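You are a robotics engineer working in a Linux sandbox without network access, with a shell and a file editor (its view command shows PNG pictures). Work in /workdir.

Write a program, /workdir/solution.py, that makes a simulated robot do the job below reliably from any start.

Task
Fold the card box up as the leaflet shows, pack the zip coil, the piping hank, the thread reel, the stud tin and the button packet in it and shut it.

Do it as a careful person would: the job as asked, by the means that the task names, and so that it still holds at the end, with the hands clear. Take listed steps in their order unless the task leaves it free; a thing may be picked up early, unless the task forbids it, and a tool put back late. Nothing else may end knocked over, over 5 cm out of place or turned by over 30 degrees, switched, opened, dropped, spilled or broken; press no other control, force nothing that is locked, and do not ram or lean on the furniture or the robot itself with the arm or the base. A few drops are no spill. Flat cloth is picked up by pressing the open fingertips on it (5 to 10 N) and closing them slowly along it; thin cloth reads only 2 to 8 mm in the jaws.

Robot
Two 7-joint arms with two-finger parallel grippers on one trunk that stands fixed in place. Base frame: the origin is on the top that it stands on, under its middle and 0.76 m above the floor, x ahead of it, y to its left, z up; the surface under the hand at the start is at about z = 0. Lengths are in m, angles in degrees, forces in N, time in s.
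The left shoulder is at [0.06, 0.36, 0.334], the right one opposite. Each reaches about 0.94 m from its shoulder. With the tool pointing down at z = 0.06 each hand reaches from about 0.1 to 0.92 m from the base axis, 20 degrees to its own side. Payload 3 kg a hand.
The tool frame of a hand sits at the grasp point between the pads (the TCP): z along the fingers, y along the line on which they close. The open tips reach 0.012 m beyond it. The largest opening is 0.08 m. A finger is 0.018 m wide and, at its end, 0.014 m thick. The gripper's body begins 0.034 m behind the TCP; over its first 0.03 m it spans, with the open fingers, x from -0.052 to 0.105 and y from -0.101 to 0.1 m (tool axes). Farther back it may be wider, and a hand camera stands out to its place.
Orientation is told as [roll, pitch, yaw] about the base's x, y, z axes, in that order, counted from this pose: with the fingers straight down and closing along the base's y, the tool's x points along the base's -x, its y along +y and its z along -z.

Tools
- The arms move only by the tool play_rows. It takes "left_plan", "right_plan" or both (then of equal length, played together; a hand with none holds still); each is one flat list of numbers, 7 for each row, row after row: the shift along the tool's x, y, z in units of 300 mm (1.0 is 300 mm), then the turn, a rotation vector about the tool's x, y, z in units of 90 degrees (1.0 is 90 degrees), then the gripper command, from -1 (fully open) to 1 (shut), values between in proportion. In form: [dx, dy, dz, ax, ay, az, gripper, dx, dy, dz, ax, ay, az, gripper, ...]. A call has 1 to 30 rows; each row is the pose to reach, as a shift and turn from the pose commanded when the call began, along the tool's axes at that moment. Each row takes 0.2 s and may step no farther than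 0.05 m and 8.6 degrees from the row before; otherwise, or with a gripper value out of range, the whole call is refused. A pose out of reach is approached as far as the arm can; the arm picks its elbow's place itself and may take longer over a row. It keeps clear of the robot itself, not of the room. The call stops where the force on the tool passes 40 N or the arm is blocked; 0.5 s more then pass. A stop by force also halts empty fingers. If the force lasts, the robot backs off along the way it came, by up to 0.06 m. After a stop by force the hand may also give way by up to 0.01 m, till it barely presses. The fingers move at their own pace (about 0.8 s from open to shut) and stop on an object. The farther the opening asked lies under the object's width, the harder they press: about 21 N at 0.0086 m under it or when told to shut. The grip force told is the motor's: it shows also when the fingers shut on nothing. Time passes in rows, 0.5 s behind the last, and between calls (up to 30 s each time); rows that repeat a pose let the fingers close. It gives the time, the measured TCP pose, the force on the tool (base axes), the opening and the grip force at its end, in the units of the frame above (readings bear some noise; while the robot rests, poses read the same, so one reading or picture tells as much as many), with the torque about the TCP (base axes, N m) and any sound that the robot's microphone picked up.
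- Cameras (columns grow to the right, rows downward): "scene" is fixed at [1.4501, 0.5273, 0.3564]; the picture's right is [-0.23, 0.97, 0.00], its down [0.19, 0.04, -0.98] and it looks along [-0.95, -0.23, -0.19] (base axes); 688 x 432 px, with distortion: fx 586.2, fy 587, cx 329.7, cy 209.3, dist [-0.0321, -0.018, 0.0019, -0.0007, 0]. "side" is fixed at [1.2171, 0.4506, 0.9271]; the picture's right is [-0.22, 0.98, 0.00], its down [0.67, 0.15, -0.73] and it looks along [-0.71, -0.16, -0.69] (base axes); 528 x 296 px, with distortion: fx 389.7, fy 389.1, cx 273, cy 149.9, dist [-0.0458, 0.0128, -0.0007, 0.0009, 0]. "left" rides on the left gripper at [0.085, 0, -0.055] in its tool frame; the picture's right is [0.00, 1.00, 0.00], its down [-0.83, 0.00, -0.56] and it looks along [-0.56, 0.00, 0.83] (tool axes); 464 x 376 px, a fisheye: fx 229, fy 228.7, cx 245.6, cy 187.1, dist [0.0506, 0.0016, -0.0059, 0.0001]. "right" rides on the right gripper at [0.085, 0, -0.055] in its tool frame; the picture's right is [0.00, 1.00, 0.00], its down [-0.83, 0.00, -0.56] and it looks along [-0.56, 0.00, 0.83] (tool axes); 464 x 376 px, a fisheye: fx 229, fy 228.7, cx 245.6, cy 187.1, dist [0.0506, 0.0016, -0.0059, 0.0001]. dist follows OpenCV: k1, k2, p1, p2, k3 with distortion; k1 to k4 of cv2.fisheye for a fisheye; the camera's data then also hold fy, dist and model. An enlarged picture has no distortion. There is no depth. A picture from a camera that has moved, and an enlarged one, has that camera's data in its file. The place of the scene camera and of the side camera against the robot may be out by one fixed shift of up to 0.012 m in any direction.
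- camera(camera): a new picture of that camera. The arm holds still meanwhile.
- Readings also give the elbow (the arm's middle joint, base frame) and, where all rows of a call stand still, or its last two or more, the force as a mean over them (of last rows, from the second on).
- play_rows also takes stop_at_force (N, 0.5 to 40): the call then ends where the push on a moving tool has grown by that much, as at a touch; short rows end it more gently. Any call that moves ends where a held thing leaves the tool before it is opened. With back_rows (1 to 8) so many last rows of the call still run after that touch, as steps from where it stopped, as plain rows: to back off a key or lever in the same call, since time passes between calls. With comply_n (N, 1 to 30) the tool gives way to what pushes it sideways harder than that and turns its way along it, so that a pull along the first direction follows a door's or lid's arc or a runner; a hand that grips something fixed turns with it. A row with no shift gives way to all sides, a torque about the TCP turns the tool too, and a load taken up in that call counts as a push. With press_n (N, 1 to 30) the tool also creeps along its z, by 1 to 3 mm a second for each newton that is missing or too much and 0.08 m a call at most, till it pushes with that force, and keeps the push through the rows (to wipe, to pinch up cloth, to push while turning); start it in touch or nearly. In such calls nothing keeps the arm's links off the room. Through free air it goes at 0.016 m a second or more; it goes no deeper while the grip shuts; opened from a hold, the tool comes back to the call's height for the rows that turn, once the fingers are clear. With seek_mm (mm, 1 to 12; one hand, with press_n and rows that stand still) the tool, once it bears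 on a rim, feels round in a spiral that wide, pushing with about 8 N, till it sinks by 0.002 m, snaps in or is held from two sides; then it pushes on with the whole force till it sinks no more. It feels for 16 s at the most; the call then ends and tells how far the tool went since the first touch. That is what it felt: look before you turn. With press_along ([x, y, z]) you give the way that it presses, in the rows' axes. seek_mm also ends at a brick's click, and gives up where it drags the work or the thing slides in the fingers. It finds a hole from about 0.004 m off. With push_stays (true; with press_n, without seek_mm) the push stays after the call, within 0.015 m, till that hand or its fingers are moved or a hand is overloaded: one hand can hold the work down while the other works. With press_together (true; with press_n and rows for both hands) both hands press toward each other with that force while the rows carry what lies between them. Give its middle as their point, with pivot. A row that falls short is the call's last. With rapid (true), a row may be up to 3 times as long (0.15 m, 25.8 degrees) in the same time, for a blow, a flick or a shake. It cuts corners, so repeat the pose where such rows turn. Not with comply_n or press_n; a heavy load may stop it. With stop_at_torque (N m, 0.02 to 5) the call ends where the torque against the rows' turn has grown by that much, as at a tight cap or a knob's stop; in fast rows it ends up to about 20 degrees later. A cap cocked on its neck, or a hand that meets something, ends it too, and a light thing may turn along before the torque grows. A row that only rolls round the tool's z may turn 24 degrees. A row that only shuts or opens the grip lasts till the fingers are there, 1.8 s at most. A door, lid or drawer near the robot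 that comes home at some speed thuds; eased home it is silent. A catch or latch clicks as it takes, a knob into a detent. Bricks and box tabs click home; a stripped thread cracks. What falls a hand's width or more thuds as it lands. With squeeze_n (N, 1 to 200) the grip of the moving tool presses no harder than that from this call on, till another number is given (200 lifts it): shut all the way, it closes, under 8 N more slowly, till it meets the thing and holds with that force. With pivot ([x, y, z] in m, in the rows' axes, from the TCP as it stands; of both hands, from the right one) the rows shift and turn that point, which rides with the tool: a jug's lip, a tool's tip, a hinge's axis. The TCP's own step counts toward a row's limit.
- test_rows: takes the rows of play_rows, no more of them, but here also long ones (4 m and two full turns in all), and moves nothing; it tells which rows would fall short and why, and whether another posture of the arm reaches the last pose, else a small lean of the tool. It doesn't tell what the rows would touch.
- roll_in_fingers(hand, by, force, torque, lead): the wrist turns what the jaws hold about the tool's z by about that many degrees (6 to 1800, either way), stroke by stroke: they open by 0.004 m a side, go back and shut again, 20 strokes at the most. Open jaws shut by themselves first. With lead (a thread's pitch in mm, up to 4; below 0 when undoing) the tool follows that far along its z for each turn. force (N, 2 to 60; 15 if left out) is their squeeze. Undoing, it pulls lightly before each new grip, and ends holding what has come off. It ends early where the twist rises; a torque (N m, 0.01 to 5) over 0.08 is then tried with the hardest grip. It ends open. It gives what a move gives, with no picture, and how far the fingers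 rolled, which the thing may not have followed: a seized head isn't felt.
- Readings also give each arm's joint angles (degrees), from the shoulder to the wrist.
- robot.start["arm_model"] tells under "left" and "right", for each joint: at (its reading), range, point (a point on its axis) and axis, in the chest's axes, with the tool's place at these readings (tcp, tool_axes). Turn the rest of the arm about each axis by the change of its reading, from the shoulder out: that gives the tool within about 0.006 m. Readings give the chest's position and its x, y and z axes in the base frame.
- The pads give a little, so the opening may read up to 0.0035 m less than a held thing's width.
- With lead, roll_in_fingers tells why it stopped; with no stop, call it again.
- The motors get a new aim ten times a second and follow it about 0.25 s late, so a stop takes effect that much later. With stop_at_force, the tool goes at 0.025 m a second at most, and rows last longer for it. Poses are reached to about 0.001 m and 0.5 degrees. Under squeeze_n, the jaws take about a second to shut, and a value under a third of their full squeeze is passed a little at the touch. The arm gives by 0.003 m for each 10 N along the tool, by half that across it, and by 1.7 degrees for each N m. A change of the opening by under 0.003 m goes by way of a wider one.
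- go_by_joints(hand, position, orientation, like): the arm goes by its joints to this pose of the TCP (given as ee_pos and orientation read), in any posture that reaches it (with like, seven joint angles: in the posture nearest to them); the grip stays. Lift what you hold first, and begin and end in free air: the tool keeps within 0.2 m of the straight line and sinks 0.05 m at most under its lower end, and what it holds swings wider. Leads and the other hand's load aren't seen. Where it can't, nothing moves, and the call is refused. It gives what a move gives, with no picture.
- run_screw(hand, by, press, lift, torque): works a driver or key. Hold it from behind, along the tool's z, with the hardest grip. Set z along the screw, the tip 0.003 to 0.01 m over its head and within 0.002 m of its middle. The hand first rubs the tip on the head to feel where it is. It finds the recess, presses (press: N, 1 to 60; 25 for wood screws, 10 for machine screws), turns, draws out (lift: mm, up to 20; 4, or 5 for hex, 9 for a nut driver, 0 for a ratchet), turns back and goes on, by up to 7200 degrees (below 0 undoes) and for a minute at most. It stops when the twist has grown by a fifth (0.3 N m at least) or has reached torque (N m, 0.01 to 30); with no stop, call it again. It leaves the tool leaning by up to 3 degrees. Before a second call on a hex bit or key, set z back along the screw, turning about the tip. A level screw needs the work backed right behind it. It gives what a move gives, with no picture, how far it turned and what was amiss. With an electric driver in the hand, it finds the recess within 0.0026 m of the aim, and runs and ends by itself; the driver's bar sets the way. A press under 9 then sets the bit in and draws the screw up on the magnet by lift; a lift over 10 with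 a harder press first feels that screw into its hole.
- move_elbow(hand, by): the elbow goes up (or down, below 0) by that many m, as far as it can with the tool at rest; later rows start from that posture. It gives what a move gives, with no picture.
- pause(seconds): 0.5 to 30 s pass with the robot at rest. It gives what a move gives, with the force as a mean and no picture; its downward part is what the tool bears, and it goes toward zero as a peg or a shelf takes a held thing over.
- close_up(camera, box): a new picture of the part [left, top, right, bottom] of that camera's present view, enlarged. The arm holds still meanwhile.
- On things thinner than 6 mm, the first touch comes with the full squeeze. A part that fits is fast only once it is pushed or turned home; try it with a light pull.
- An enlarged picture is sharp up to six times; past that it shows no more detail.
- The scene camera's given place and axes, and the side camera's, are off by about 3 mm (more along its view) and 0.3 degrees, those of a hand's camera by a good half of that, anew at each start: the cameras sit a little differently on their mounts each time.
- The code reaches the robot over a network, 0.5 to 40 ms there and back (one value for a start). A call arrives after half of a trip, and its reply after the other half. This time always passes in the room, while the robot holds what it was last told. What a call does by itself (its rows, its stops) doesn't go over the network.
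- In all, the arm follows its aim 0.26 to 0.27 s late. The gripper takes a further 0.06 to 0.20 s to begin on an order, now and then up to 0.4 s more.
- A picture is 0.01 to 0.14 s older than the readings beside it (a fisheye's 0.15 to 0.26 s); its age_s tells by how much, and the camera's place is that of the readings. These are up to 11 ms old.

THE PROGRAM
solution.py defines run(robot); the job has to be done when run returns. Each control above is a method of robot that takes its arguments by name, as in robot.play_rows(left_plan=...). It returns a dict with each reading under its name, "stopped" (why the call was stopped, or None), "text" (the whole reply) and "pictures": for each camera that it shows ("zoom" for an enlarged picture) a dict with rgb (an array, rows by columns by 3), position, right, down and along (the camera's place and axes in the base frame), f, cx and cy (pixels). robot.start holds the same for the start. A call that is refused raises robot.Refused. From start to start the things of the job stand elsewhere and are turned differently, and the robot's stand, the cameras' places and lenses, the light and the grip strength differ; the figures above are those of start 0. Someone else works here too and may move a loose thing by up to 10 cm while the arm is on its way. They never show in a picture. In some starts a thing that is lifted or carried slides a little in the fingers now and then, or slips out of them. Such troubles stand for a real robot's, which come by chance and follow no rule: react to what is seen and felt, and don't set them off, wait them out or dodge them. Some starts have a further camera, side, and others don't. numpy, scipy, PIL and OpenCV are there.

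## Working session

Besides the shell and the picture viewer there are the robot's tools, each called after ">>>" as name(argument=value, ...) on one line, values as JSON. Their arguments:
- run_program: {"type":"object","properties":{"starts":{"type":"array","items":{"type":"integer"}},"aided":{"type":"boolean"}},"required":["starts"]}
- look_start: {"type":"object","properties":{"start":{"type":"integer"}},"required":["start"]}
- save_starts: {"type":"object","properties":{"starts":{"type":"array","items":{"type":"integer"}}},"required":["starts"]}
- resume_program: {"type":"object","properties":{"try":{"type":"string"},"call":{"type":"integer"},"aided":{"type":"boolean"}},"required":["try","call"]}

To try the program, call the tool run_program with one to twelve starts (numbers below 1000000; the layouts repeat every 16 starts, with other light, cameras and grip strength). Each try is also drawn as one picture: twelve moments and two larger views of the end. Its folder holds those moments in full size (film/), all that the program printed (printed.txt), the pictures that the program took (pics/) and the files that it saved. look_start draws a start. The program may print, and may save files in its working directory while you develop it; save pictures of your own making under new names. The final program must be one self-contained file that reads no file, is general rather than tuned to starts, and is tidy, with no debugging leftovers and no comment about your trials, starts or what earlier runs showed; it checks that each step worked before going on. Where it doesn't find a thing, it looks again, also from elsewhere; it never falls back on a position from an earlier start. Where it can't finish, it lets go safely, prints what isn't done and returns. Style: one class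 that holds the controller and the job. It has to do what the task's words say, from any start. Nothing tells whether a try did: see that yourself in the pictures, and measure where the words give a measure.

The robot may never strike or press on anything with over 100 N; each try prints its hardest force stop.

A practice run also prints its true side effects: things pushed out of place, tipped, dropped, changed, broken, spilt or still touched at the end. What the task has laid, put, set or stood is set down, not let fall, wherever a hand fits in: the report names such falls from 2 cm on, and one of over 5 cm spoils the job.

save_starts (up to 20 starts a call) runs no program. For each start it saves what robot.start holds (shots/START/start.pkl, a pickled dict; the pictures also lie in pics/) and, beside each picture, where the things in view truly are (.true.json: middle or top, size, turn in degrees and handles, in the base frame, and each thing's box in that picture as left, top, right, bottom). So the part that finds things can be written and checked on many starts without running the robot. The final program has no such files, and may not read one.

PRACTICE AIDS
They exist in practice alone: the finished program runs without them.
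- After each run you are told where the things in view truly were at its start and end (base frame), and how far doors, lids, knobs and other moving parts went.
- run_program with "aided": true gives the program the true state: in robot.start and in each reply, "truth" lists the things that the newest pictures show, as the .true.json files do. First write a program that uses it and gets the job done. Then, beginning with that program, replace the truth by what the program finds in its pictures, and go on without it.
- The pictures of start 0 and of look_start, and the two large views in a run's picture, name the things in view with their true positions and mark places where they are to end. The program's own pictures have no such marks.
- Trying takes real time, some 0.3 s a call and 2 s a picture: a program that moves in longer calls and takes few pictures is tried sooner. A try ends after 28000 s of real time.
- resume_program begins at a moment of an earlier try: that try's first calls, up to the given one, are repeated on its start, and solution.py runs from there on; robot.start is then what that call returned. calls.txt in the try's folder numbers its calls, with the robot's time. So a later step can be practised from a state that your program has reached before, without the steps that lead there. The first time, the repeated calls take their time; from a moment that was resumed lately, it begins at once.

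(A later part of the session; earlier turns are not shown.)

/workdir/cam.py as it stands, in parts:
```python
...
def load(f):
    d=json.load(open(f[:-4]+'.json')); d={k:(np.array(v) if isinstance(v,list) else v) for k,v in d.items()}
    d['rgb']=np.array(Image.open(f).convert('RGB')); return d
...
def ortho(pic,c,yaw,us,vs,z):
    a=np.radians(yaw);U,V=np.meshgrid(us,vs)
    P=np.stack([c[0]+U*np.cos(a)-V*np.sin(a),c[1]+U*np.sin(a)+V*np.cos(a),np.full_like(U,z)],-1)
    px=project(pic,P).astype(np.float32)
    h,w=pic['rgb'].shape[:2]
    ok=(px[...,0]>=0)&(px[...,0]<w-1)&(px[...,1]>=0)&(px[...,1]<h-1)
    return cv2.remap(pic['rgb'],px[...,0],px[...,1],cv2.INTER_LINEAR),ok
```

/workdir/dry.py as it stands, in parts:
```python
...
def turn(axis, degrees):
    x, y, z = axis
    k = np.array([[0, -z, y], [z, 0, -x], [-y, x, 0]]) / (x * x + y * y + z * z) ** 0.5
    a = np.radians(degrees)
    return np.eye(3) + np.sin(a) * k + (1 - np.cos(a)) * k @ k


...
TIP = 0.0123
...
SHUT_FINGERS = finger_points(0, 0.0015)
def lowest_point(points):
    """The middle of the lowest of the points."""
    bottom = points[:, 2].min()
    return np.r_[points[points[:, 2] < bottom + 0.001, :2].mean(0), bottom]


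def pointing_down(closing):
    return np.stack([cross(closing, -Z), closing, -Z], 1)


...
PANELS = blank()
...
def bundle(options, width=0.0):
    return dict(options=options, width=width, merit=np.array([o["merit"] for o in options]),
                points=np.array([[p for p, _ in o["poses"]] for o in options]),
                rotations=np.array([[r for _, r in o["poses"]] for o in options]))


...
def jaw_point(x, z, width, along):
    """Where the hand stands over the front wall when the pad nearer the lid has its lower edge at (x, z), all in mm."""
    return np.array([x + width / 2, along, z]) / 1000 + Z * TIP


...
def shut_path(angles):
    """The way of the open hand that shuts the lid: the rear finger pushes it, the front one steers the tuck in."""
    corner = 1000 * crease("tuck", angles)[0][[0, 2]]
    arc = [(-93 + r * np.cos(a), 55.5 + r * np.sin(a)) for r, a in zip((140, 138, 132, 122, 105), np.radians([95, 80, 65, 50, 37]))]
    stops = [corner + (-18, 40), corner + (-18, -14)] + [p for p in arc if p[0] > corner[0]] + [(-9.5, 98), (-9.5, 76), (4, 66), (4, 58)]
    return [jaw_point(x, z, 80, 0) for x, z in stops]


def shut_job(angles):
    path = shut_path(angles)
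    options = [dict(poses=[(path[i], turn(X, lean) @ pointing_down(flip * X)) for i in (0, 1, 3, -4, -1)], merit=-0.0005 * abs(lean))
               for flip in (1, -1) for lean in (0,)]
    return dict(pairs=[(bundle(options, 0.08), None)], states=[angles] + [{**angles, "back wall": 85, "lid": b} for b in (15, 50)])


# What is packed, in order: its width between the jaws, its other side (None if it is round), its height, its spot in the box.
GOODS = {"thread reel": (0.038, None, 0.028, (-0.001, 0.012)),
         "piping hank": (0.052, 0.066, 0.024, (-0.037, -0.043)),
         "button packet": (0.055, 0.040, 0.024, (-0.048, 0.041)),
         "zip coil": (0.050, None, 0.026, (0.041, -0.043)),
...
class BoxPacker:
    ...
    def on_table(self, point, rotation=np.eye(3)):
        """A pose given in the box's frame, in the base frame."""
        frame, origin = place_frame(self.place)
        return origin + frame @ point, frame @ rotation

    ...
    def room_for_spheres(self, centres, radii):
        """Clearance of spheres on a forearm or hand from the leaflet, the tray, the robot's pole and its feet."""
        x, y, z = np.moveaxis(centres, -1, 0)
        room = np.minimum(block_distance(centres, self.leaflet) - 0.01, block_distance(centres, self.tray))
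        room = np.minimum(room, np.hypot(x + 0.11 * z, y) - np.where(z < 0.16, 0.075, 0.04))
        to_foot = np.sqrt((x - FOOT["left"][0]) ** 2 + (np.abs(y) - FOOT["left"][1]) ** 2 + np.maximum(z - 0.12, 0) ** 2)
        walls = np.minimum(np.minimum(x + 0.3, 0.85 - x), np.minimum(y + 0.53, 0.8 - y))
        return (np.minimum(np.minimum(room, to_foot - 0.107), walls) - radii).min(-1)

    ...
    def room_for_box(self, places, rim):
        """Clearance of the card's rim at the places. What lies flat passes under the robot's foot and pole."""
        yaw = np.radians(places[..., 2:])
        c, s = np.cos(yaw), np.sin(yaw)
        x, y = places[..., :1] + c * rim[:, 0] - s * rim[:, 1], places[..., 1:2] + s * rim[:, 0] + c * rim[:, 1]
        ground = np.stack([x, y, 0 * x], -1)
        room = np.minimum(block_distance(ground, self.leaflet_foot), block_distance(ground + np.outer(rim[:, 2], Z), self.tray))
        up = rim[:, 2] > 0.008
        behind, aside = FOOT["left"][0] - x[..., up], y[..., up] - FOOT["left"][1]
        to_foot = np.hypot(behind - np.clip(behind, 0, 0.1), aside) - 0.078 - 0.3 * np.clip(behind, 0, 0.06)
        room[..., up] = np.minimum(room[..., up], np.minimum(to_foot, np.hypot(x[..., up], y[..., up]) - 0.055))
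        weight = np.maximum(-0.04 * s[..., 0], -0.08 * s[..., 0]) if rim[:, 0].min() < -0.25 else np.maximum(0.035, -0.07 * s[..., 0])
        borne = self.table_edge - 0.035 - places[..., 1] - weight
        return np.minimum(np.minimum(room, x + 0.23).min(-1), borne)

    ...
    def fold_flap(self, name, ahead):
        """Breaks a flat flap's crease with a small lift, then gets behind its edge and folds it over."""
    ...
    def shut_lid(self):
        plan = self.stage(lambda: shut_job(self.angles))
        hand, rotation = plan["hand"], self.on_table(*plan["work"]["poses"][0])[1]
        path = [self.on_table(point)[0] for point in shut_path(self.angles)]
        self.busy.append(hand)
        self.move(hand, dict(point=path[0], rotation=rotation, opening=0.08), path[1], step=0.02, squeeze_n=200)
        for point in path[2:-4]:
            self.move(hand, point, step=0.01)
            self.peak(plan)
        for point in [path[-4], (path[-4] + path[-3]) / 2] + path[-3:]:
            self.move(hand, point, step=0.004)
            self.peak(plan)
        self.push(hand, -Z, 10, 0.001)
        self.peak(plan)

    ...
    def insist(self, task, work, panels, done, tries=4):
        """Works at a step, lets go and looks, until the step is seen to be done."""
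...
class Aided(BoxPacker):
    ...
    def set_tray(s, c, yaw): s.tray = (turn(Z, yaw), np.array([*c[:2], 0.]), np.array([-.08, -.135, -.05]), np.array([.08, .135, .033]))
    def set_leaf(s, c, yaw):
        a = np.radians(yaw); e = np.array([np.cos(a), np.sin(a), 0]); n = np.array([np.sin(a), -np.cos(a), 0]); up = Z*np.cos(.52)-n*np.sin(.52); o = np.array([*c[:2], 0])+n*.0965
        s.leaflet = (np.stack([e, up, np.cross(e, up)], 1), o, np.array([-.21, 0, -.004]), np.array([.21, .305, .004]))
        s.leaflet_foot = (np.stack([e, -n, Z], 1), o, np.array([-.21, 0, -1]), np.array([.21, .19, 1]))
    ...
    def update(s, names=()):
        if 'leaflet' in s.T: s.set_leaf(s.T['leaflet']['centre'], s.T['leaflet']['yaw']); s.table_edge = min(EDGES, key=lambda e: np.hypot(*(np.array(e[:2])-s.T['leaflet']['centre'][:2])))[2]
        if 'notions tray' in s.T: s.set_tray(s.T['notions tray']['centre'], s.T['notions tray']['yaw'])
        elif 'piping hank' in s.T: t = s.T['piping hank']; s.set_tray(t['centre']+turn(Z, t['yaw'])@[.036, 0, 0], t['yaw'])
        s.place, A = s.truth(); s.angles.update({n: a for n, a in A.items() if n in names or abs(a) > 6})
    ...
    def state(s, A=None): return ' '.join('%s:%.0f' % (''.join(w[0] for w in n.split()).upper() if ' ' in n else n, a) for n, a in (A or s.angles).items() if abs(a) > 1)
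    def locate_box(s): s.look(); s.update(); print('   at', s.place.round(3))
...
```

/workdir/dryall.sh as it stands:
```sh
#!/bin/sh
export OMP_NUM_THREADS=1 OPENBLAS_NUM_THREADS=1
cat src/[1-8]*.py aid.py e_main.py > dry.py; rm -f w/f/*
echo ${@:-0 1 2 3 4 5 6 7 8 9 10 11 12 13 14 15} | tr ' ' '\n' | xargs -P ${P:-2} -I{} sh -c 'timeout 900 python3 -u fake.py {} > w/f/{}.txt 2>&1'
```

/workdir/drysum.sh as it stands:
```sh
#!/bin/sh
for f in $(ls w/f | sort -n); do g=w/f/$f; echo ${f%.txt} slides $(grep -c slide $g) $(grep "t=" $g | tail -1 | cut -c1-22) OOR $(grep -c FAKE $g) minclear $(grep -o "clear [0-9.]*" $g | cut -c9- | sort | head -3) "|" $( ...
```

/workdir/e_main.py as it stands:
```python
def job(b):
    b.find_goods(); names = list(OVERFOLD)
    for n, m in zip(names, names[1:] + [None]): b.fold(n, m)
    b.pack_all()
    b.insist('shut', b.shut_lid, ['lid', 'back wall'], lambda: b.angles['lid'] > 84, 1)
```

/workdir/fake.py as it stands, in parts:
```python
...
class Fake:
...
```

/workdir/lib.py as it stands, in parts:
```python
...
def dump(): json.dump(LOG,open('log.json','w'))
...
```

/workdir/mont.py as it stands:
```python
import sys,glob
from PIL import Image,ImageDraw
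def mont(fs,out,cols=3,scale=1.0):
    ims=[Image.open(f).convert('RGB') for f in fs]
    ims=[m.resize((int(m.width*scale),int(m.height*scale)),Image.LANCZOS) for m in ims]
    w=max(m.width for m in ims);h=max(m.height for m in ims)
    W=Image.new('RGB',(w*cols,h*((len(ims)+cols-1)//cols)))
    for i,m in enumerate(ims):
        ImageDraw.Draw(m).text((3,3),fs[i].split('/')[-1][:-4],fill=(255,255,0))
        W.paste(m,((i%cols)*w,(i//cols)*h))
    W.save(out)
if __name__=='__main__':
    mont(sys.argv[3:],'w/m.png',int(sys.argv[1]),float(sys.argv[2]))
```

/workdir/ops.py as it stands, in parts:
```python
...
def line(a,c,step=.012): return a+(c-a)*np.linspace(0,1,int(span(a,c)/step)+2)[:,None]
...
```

```bash
cd /workdir; python3 mont.py 2 1 runs/060_start4/film/11_946s.png shots/6/pics/000_scene.png shots/4/pics/000_scene.png shots/11/pics/000_scene.png; cat cam.py; python3 -c "
import json;d=json.load(open('shots/4/pics/000_scene.true.json'));print(d.keys());
for t in d['things']:print(t)
print(json.load(open('shots/4/pics/000_scene.json')))"; ls shots/4/pics
```

```text
import numpy as np, cv2, json, glob
from PIL import Image
def load(f):
    d=json.load(open(f[:-4]+'.json')); d={k:(np.array(v) if isinstance(v,list) else v) for k,v in d.items()}
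    d['rgb']=np.array(Image.open(f).convert('RGB')); return d
def project(pic,P):
    d=np.asarray(P,float)-pic['position']
    x,y,z=d@pic['right'],d@pic['down'],d@pic['along']
    k=pic.get('dist')
    if pic.get('model')=='fisheye':
        r=np.hypot(x,y)+1e-12; t=np.arctan2(r,z); t2=t*t
        s=t*(1+t2*(k[0]+t2*(k[1]+t2*(k[2]+t2*k[3]))))/r; a,b=x*s,y*s
    else:
        z=np.maximum(z,1e-6); a,b=x/z,y/z
        if k is not None:
            r2=np.minimum(a*a+b*b,2); g=1+r2*(k[0]+r2*(k[1]+r2*k[4]))
            a,b=a*g+2*k[2]*a*b+k[3]*(r2+2*a*a),b*g+k[2]*(r2+2*b*b)+2*k[3]*a*b
    return np.stack([pic['f']*a+pic['cx'],pic.get('fy',pic['f'])*b+pic['cy']],-1)
def ortho(pic,c,yaw,us,vs,z):
    a=np.radians(yaw);U,V=np.meshgrid(us,vs)
    P=np.stack([c[0]+U*np.cos(a)-V*np.sin(a),c[1]+U*np.sin(a)+V*np.cos(a),np.full_like(U,z)],-1)
    px=project(pic,P).astype(np.float32)
    h,w=pic['rgb'].shape[:2]
    ok=(px[...,0]>=0)&(px[...,0]<w-1)&(px[...,1]>=0)&(px[...,1]<h-1)
    return cv2.remap(pic['rgb'],px[...,0],px[...,1],cv2.INTER_LINEAR),ok
dict_keys(['time_s', 'things'])
{'name': 'card box', 'centre': [0.279, 0.179, 0.002], 'size': [0.203, 0.173, 0.003], 'yaw': 112.0, 'tilt': 0, 'foot_top_z': [0.0, 0.003], 'box': [286, 209, 418, 268]}
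{'name': 'zip coil', 'centre': [0.6, 0.366, 0.017], 'size': [0.05, 0.05, 0.026], 'yaw': -175.0, 'tilt': 0, 'foot_top_z': [0.004, 0.03], 'box': [306, 348, 350, 395]}
{'name': 'card box inside', 'top': [0.278, 0.178, 0.003], 'size': [0.176, 0.136], 'yaw': 112.0}
{'name': 'piping hank', 'centre': [0.607, 0.276, 0.016], 'size': [0.052, 0.066, 0.024], 'yaw': -175.0, 'tilt': 0, 'foot_top_z': [0.004, 0.028], 'box': [237, 321, 300, 370]}
{'name': 'thread reel', 'centre': [0.527, 0.32, 0.018], 'size': [0.038, 0.038, 0.028], 'yaw': -175.0, 'tilt': 0, 'foot_top_z': [0.004, 0.032], 'box': [320, 308, 349, 343]}
{'name': 'stud tin', 'centre': [0.538, 0.211, 0.015], 'size': [0.05, 0.05, 0.022], 'yaw': -175.0, 'tilt': 0, 'foot_top_z': [0.004, 0.026], 'box': [250, 285, 286, 317]}
{'name': 'button packet', 'centre': [0.615, 0.182, 0.016], 'size': [0.055, 0.04, 0.024], 'yaw': -175.0, 'tilt': 0, 'foot_top_z': [0.004, 0.028], 'box': [187, 297, 238, 341]}
{'name': 'card box right front ear', 'centre': [0.335, 0.34, 0.002], 'handles': [[0.357, 0.345, 0.002]], 'moves': 'turns', 'axis': [0.38, -0.92, 0.0], 'pivot': [0.307, 0.329, 0.002], 'now': -0.0, 'shut_open': [90.0, 0.0], 'box': [400, 266, 436, 291]}
{'name': 'card box inner wall', 'centre': [0.439, 0.245, 0.002], 'handles': [[0.456, 0.251, 0.002]], 'moves': 'turns', 'axis': [0.38, -0.92, 0.0], 'pivot': [0.415, 0.235, 0.002], 'now': -0.0, 'shut_open': [90.0, 0.0], 'box': [267, 268, 396, 307]}
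{'name': 'card box wall top', 'centre': [0.412, 0.233, 0.002], 'moves': 'turns', 'axis': [0.38, -0.92, 0.0], 'pivot': [0.408, 0.232, 0.002], 'now': -0.0, 'shut_open': [90.0, 0.0], 'box': [275, 266, 397, 288]}
{'name': 'card box front wall', 'centre': [0.384, 0.222, 0.002], 'moves': 'turns', 'axis': [0.38, -0.92, 0.0], 'pivot': [0.359, 0.212, 0.002], 'now': -0.0, 'shut_open': [90.0, 0.0], 'box': [274, 251, 404, 286]}
{'name': 'card box right side', 'centre': [0.231, 0.297, 0.002], 'moves': 'turns', 'axis': [0.92, 0.38, 0.0], 'pivot': [0.241, 0.273, 0.002], 'now': 0.0, 'shut_open': [90.0, 0.0], 'box': [404, 222, 445, 272]}
{'name': 'leaflet', 'centre': [0.391, -0.145, 0.133], 'size': [0.42, 0.193, 0.265], 'yaw': 172.0, 'tilt': 0, 'foot_top_z': [0.0, 0.265], 'box': [41, 58, 300, 266]}
{'name': 'card box left front ear', 'centre': [0.432, 0.103, 0.002], 'handles': [[0.449, 0.122, 0.002]], 'moves': 'turns', 'axis': [0.38, -0.92, 0.0], 'pivot': [0.405, 0.091, 0.002], 'now': -0.0, 'shut_open': [90.0, 0.0], 'box': [249, 246, 284, 268]}
{'name': 'notions tray', 'centre': [0.571, 0.274, 0.006], 'size': [0.16, 0.27, 0.012], 'yaw': -175.0, 'tilt': 0, 'foot_top_z': [0.0, 0.012], 'box': [171, 276, 403, 417]}
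{'name': 'iron heat dial', 'centre': [0.92, -0.035, 0.087], 'handles': [[0.92, -0.035, 0.088]], 'moves': 'turns', 'axis': [0.0, 0.0, -1.0], 'pivot': [0.92, -0.035, 0.082], 'now': 0.0, 'shut_open': [0.0, 270.0]}
{'position': [0.9957, 0.6737, 0.4597], 'right': [-0.6061, 0.7954, 0.0], 'down': [0.3352, 0.2555, -0.9068], 'along': [-0.7213, -0.5497, -0.4215], 'f': 541.1, 'cx': 329.7, 'cy': 209.3, 'fy': 541.8, 'dist': [-0.0321, -0.018, 0.0019, -0.0007, 0], 'model': 'radial', 'age_s': 0.042}
000_left.json
000_left.png
000_left.true.json
000_right.json
000_right.png
000_right.true.json
000_scene.json
000_scene.png
000_scene.true.json
000_side.json
000_side.png
000_side.true.json
```

View /workdir/w/m.png

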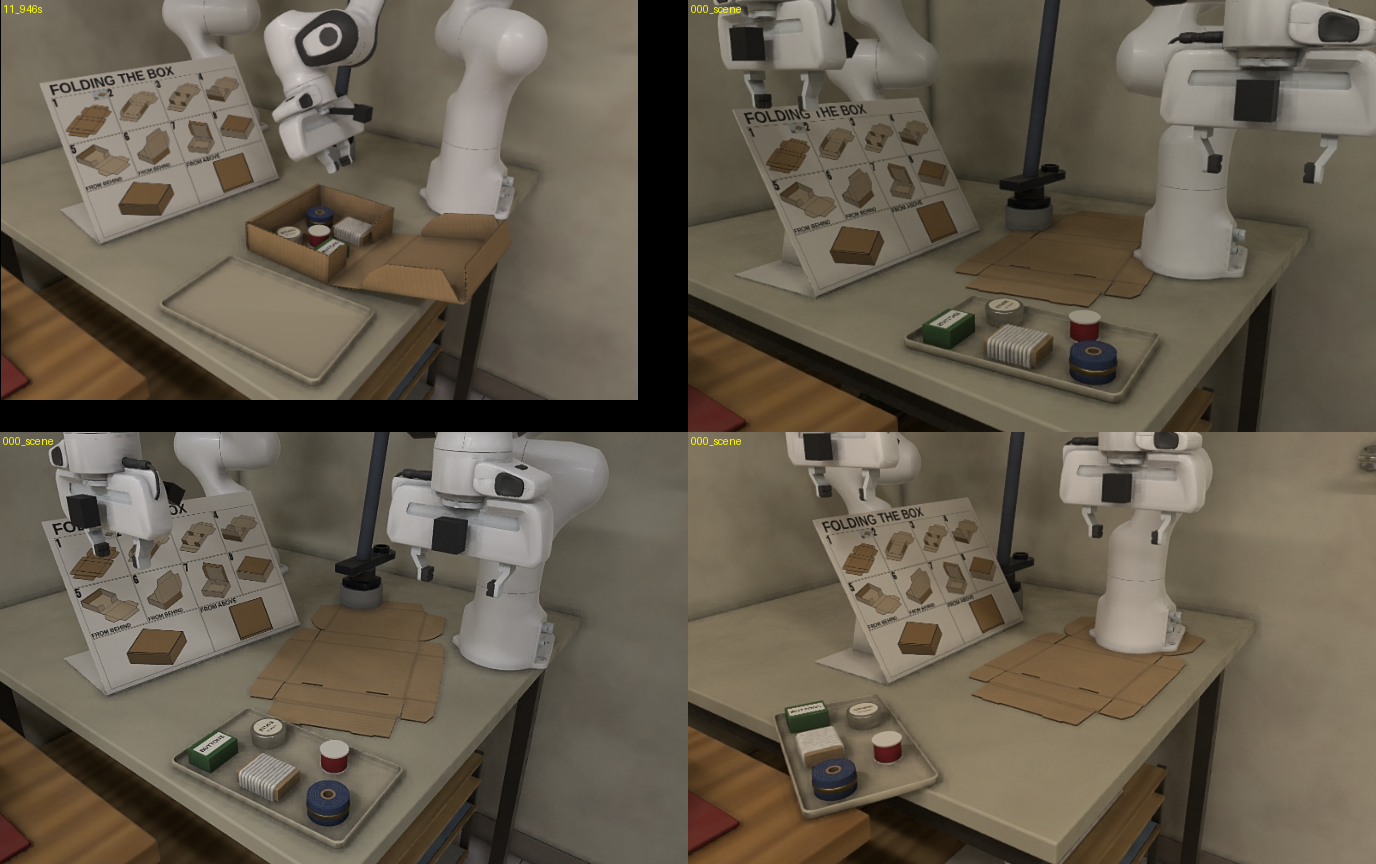

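```bash
cd /workdir; export OMP_NUM_THREADS=1 OPENBLAS_NUM_THREADS=1; python3 - <<'E'
import cam,numpy as np,cv2
from PIL import Image
ims=[]
for i in range(16):
    p=cam.load(f'shots/{i}/pics/000_scene.png')
    us=np.arange(-.4,.9,.004); vs=np.arange(.75,-.1,-.004)
    o,ok=cam.ortho(p,(0,0),0,us,vs,0.)
    o=(o*ok[...,None]).astype(np.uint8).copy()
    for x in (-.3,-.2,-.1): cv2.line(o,(int((x+.4)/.004),0),(int((x+.4)/.004),400),(255,255,0),1)
    cv2.putText(o,str(i),(5,20),0,.6,(255,0,0),2)
    ims.append(o)
Image.fromarray(np.vstack([np.hstack(ims[k:k+4]) for k in range(0,16,4)])).save('w/m.png')
E
```

```text
(no output)
```

View /workdir/w/m.png

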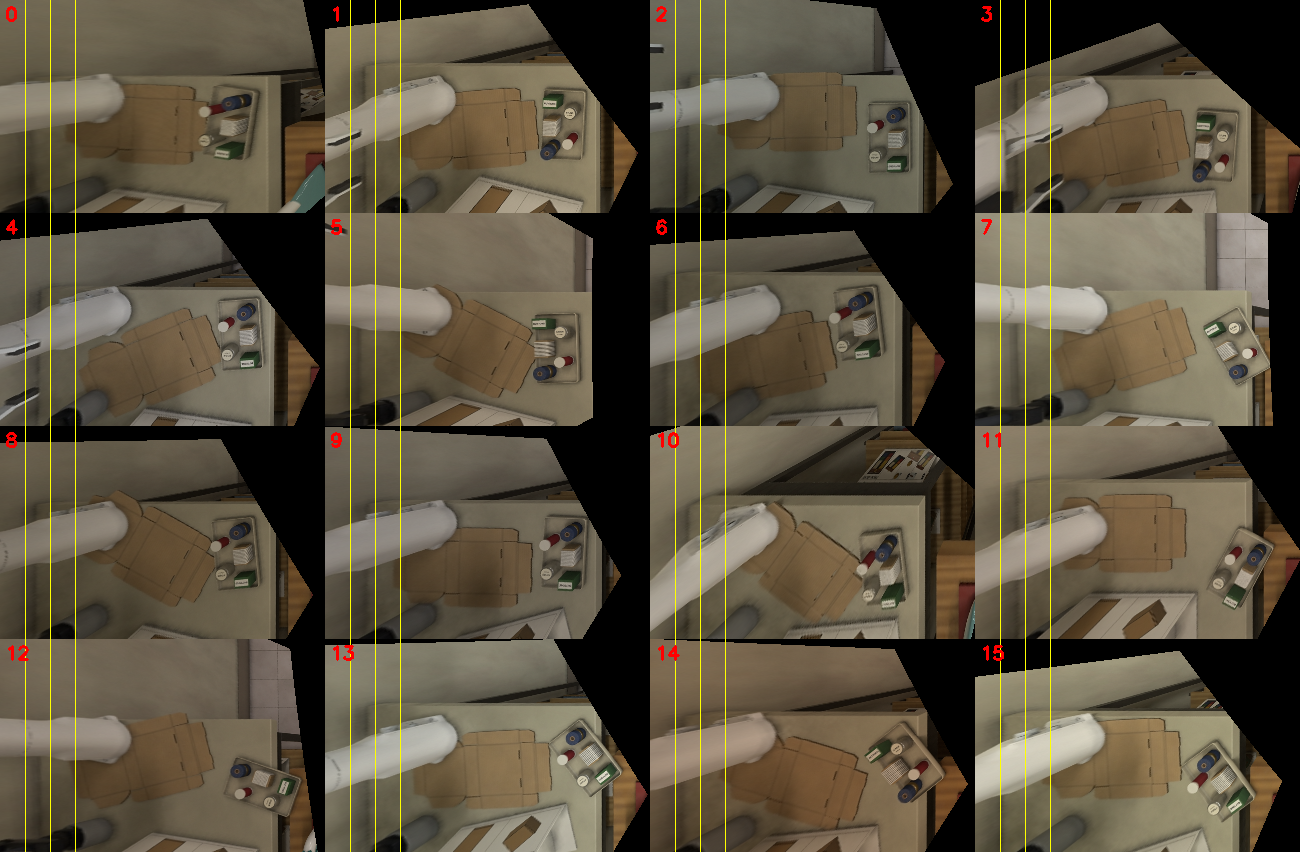

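```bash
cd /workdir; export OMP_NUM_THREADS=1 OPENBLAS_NUM_THREADS=1; python3 - <<'E'
import re
p='src/4_motion.py'; s=open(p).read()
s=s.replace("np.minimum(x + 0.3, 0.85 - x), np.minimum(y + 0.53, 0.8 - y))","np.minimum(x + 0.21, 0.85 - x), np.minimum(y + 0.53, 0.85 - y))")
s=s.replace("np.minimum(room, x + 0.23)","np.minimum(room, x + 0.22)")
open(p,'w').write(s)
p='src/2_card.py'; s=open(p).read()
a=s.index("    return [jaw_point(x, z, 80, 0) for x, z in stops]"); b=s.index("# What is packed")
s=s[:a]+'''    return [jaw_point(x, z, 80, 0) for x, z in stops]


def shut_job(angles):
    path, options = shut_path(angles), []
    for flip, lean, along in itertools.product((1, -1), (-8, 0, 12, 22), (-0.04, 0, 0.04)):
        rotation = turn(X, flip * lean) @ pointing_down(flip * X)
        offset = Y * along - lowest_point(SHUT_FINGERS @ rotation.T) - Z * TIP
        options.append(dict(poses=[(path[i] + offset, rotation) for i in (0, 1, 3, -4, -1)], offset=offset,
                            merit=-0.0005 * abs(lean) - 0.1 * abs(along)))
    return dict(pairs=[(bundle(options, 0.08), None)], states=[angles] + [{**angles, "back wall": 85, "lid": b} for b in (15, 50)])


'''+s[b:]
open(p,'w').write(s)
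p='src/6_job.py'; s=open(p).read()
s=s.replace("path = [self.on_table(point)[0] for point in shut_path(self.angles)]","path = [self.on_table(point + plan[\"work\"][\"offset\"])[0] for point in shut_path(self.angles)]")
open(p,'w').write(s)
E
cat > e.py <<'E'
def run(robot):
    b = Aided(robot)
    try: b.locate_box(); print(b.state()); job(b)
    finally: json.dump(b.log, open('log.json', 'w'), default=list)
def job(b):
    b.set_leaf((.391,-.145),172); b.set_tray((.571,.274),-175); b.table_edge=.44
    b.angles.update({n: 90 for n in PANELS if n not in ('floor', 'lid')}); b.angles['back wall'] = 17
    b.insist('sweep', lambda: b.fold_flap('back wall', [lambda: shut_job({**b.angles, 'back wall': 44, 'lid': 14})]), ['back wall', 'lid'], lambda: b.angles['back wall'] > 30, 2)
    b.insist('shut', b.shut_lid, ['lid', 'back wall'], lambda: b.angles['lid'] > 84, 1)
E
cat > t.py <<'E'
import json,time
from dry import *
from fake import Fake
f=Fake(4); l=[r for r in json.load(open('runs/060_start4/log.json')) if r.get('time',1e9)<932.7][-1]; f.start.update(l); f.st.update(l)
b=Aided(f); b.update(); b.place=np.array([.347,.224,-96.]); job(b)
E
cat src/[1-8]*.py aid.py e.py > dry.py; time python3 t.py; ./mk.sh e.py
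```

```text
sweep
  left works, clear 0.018 [  0.  16. 180.] hold [0.045 0.102 0.043] [  0. -30. 180.]
   t=973 cpu=2 [  0.347   0.224 -96.   ]
shut
  left works, clear 0.017 [ 0.  0. 90.]
   t=996 cpu=2 [  0.347   0.224 -96.   ]
real	0m2.964s
user	0m2.802s
sys	0m0.160s
```

```bash
cd /workdir; (P=1 ./dryall.sh > /dev/null 2>&1 &)
```

```text
(no output)
```

>>> resume_program(try="runs/060_start4", call=468, aided=true)

```text
start 4: the program crashed; ended at 1094 s after 77 calls; force stops 3, the hardest at 45 N; side effects: pressed on wally+ with the arm or base; picture: runs/061_start4/film.png
truly, at the start (base frame, m): card box middle [0.279, 0.179, 0.002], turned 112.0 degrees; zip coil middle [0.6, 0.366, 0.017], turned -175.0 degrees; card box inside top [0.278, 0.178, 0.003], turned 112.0 degrees; piping hank middle [0.607, 0.276, 0.016], turned -175.0 degrees; thread reel middle [0.527, 0.32, 0.018], turned -175.0 degrees; stud tin middle [0.538, 0.211, 0.015], turned -175.0 degrees; button packet middle [0.615, 0.182, 0.016], turned -175.0 degrees; card box right front ear middle [0.335, 0.34, 0.002], turned to -0.0 degrees (shut 90.0, open 0.0); card box inner wall middle [0.439, 0.245, 0.002], turned to -0.0 degrees (shut 90.0, open 0.0); card box wall top middle [0.412, 0.233, 0.002], turned to -0.0 degrees (shut 90.0, open 0.0); card box front wall middle [0.384, 0.222, 0.002], turned to -0.0 degrees (shut 90.0, open 0.0); card box right side middle [0.231, 0.297, 0.002], turned to 0.0 degrees (shut 90.0, open 0.0); leaflet middle [0.391, -0.145, 0.133], turned 172.0 degrees; card box left front ear middle [0.432, 0.103, 0.002], turned to -0.0 degrees (shut 90.0, open 0.0); notions tray middle [0.571, 0.274, 0.006], turned -175.0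 degrees; iron heat dial middle [0.92, -0.035, 0.087], turned to 0.0 degrees (shut 0.0, open 270.0)
truly, at the end (base frame, m): card box middle [0.254, 0.148, 0.002], turned -96.0 degrees; zip coil middle [0.224, 0.195, 0.016], turned 103.0 degrees; card box inside top [0.255, 0.148, 0.003], turned -96.0 degrees; piping hank middle [0.607, 0.28, 0.016], turned -162.0 degrees; thread reel middle [0.531, 0.306, 0.018], turned -162.0 degrees; stud tin middle [0.558, 0.2, 0.015], turned -161.0 degrees; button packet middle [0.638, 0.19, 0.016], turned -163.0 degrees; card box right side middle [0.242, 0.047, 0.028], turned to 89.6 degrees (shut 90.0, open 0.0); card box right front ear middle [0.161, 0.085, 0.028], turned to 86.2 degrees (shut 90.0, open 0.0); card box inner wall middle [0.154, 0.159, 0.054], turned to 63.0 degrees (shut 90.0, open 0.0); card box wall top middle [0.129, 0.161, 0.041], turned to 52.8 degrees (shut 90.0, open 0.0); card box front wall middle [0.148, 0.159, 0.02], turned to 43.2 degrees (shut 90.0, open 0.0); card box right back ear middle [0.326, 0.067, 0.028], turned to 93.7 degrees (shut 90.0, open 0.0); card box lid flap middle [0.573, 0.113, 0.036], turned to -12.2 degrees (shut 90.0, open 0.0); card box lid middle [0.471, 0.124, 0.025], turned to -3.3 degrees (shut 90.0, open 0.0); card box left lid wing middle [0.482, 0.221, 0.046], turned to 89.0 degrees (shut 90.0, open 0.0)
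truly, parts that move: card box right front ear turns from 90 (shut) to 0 (open) degrees: -0 at the start, -0 to 105.5 on the way, 86.2 at the end; card box inner wall turns from 90 (shut) to 0 (open) degrees: -0 at the start, -0 to 106.7 on the way, 63 at the end; card box wall top turns from 90 (shut) to 0 (open) degrees: -0 at the start, -0 to 97 on the way, 52.8 at the end; card box front wall turns from 90 (shut) to 0 (open) degrees: -0 at the start, -0 to 92 on the way, 43.2 at the end; card box right side turns from 90 (shut) to 0 (open) degrees: 0 at the start, 0 to 91.8 on the way, 89.6 at the end; card box left front ear turns from 90 (shut) to 0 (open) degrees: -0 at the start, -0 to 103.7 on the way, 85.8 at the end; iron heat dial turns from 0 (shut) to 270 (open) degrees: 0 at the start, 0 to 0 on the way, 0 at the end; card box right back ear turns from 90 (shut) to 0 (open) degrees: -38.7 at the start, -42.4 to 172 on the way, 93.7 at the end
   at [  0.347   0.228 -96.   ]
FW:43 WT:53 IW:63 LS:88 LFE:85 LBE:93 RS:90 RFE:87 RBE:94
sweep
  left works, clear 0.018 [  0.  16. 180.] hold [0.045 0.102 0.043] [  0. -30. 180.]
   peak F [ 0.  -0.4  0. ] H [-0.3 -1.3 14.4] w 0.0 FW:43 WT:53 IW:63 BW:15 lid:-5 tuck:-12 LS:88 LW:89 LFE:85 LBE:93 RS:90 RW:91 RFE:86 RBE:94
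   t=999 cpu=3 FW:43 WT:53 IW:63 BW:15 lid:-3 tuck:-12 LS:88 LW:89 LFE:85 LBE:93 RS:90 RW:91 RFE:86 RBE:94 [  0.348   0.228 -96.   ]
sweep
  slide [  0.348   0.228 -96.   ] -> [ 2.55e-01  1.45e-01 -1.86e+02] room -0.004 cpu=11
   at [   0.216    0.155 -153.   ]
   at [ 2.21e-01  1.48e-01 -1.75e+02]
   at [ 2.54e-01  1.46e-01 -1.86e+02]
  left works, clear 0.003 [  0.   7. 180.] hold [0.045 0.102 0.043] [ 0. 15.  0.]
   peak F [-0.1  0.2  0.1] H [-1.5  1.  16.5] w 0.0 FW:43 WT:53 IW:63 BW:12 lid:-3 tuck:-12 LS:89 LW:89 LFE:86 LBE:92 RS:90 RW:91 RFE:87 RBE:94
   t=1094 cpu=14 FW:43 WT:53 IW:63 BW:12 lid:-3 tuck:-12 LS:89 LW:89 LFE:86 LBE:92 RS:90 RW:91 RFE:86 RBE:94 [ 2.54e-01  1.48e-01 -1.86e+02]
Traceback (most recent call last):
  File "solution.py", line 1369, in run
    try: b.locate_box(); print(b.state()); job(b)
                                           ~~~^^^
  File "solution.py", line 1374, in job
    b.insist('sweep', lambda: b.fold_flap('back wall', [lambda: shut_job({**b.angles, 'back wall': 44, 'lid': 14})]), ['back wall', 'lid'], lambda: b.angles['back wall'] > 30, 2)
    ~~~~~~~~^^^^^^^^^^^^^^^^^^^^^^^^^^^^^^^^^^^^^^^^^^^^^^^^^^^^^^^^^^^^^^^^^^^^^^^^^^^^^^^^^^^^^^^^^^^^^^^^^^^^^^^^^^^^^^^^^^^^^^^^^^^^^^^^^^^^^^^^^^^^^^^^^^^^^^^^^^^^^^^^^^^^^^
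  File "solution.py", line 1310, in insist
    raise RuntimeError(f"it didn't manage to {task}")
RuntimeError: it didn't manage to sweep
```

```bash
cd /workdir; ./drysum.sh; ls runs/060_start4/pics | grep png | tr '\n' ' '; ls runs/060_start4/pics | head -8; ls runs/061_start4/pics | grep png | tr '\n' ' '
```

```text
0 slides 9 t=745 cpu=68 [ 0.34 OOR 3 minclear 006 009 009 | shut
1 slides 10 t=712 cpu=73 [ 0. OOR 4 minclear 008 011 012 | shut
2 slides 9 t=748 cpu=58 [ 0.37 OOR 2 minclear 006 006 008 | shut
3 slides 7 t=647 cpu=51 [ 0.36 OOR 2 minclear 007 007 009 | shut
4 slides 9 t=778 cpu=72 [ 3.30 OOR 0 minclear 007 008 008 | shut
5 slides 9 t=726 cpu=68 [ 0.34 OOR 5 minclear 006 007 008 | shut
6 slides 2 t=59 cpu=25 [ 0.15 OOR 1 minclear 003 | fold the right side RuntimeError: no place was found at which both hands reach the box
7 slides 3 t=560 cpu=36 [ 0.3 OOR 0 minclear 008 009 015 | pack the piping hank RuntimeError: it didn't manage to pack the piping hank
8 slides 8 t=718 cpu=68 [ 0.34 OOR 2 minclear 002 010 011 | shut
9 slides 9 t=714 cpu=64 [ 0.34 OOR 5 minclear 005 008 009 | shut
10 slides 7 t=739 cpu=55 [ 0.36 OOR 2 minclear 004 011 011 | shut
11 slides 7 t=684 cpu=50 [ 0.4 OOR 0 minclear 009 013 013 | shut
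12 slides 7 t=637 cpu=60 [ 0.36 OOR 3 minclear 001 007 009 | shut
13 slides 8 t=641 cpu=53 [ 0.40 OOR 1 minclear 004 007 007 | shut
14 slides 6 t=628 cpu=54 [ 0.42 OOR 1 minclear 011 011 012 | shut
15 slides 6 t=655 cpu=45 [ 0.34 OOR 4 minclear 007 008 009 | shut
147_scene.png 148_scene.png 165_scene.png 173_right.png 174_scene.png 186_scene.png 193_right.png 194_scene.png 213_scene.png 224_scene.png 241_scene.png 250_scene.png 268_scene.png 279_scene.png 294_right.png 303_right.png 304_scene.png 308_scene.png 317_scene.png 327_scene.png 348_right.png 356_right.png 357_scene.png 361_scene.png 380_right.png 387_right.png 388_scene.png 392_scene.png 402_right.png 403_scene.png 409_scene.png 419_right.png 420_scene.png 426_scene.png 437_scene.png 446_scene.png 458_left.png 459_scene.png 465_scene.png 477_scene.png 486_scene.png 495_scene.png 504_scene.png 513_scene.png 521_scene.png 147_scene.json
147_scene.png
148_scene.json
148_scene.png
165_scene.json
165_scene.png
173_right.json
173_right.png
525_scene.png 526_scene.png 547_left.png 548_scene.png 554_scene.png 562_scene.png 570_scene.png 578_scene.png 595_left.png 596_scene.png 602_scene.png 
```

```bash
cd /workdir; d=runs/060_start4/pics; python3 mont.py 3 1 $d/173_right.png $d/294_right.png $d/348_right.png $d/402_right.png $d/419_right.png $d/458_left.png; cp w/m.png w/m1.png; python3 mont.py 2 1 $d/186_scene.png $d/268_scene.png $d/361_scene.png $d/465_scene.png; cat $d/173_right.json; ls $d | grep -c true
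```

```text
{"position": [0.2463, 0.1017, 0.0908], "right": [-0.4858, 0.874, 0.0133], "down": [0.7229, 0.393, 0.5683], "along": [0.4915, 0.2857, -0.8227], "f": 229.0, "cx": 245.6, "cy": 187.1, "fy": 228.7, "dist": [0.0506, 0.0016, -0.0059, 0.0001], "model": "fisheye", "age_s": 0.221}0
```

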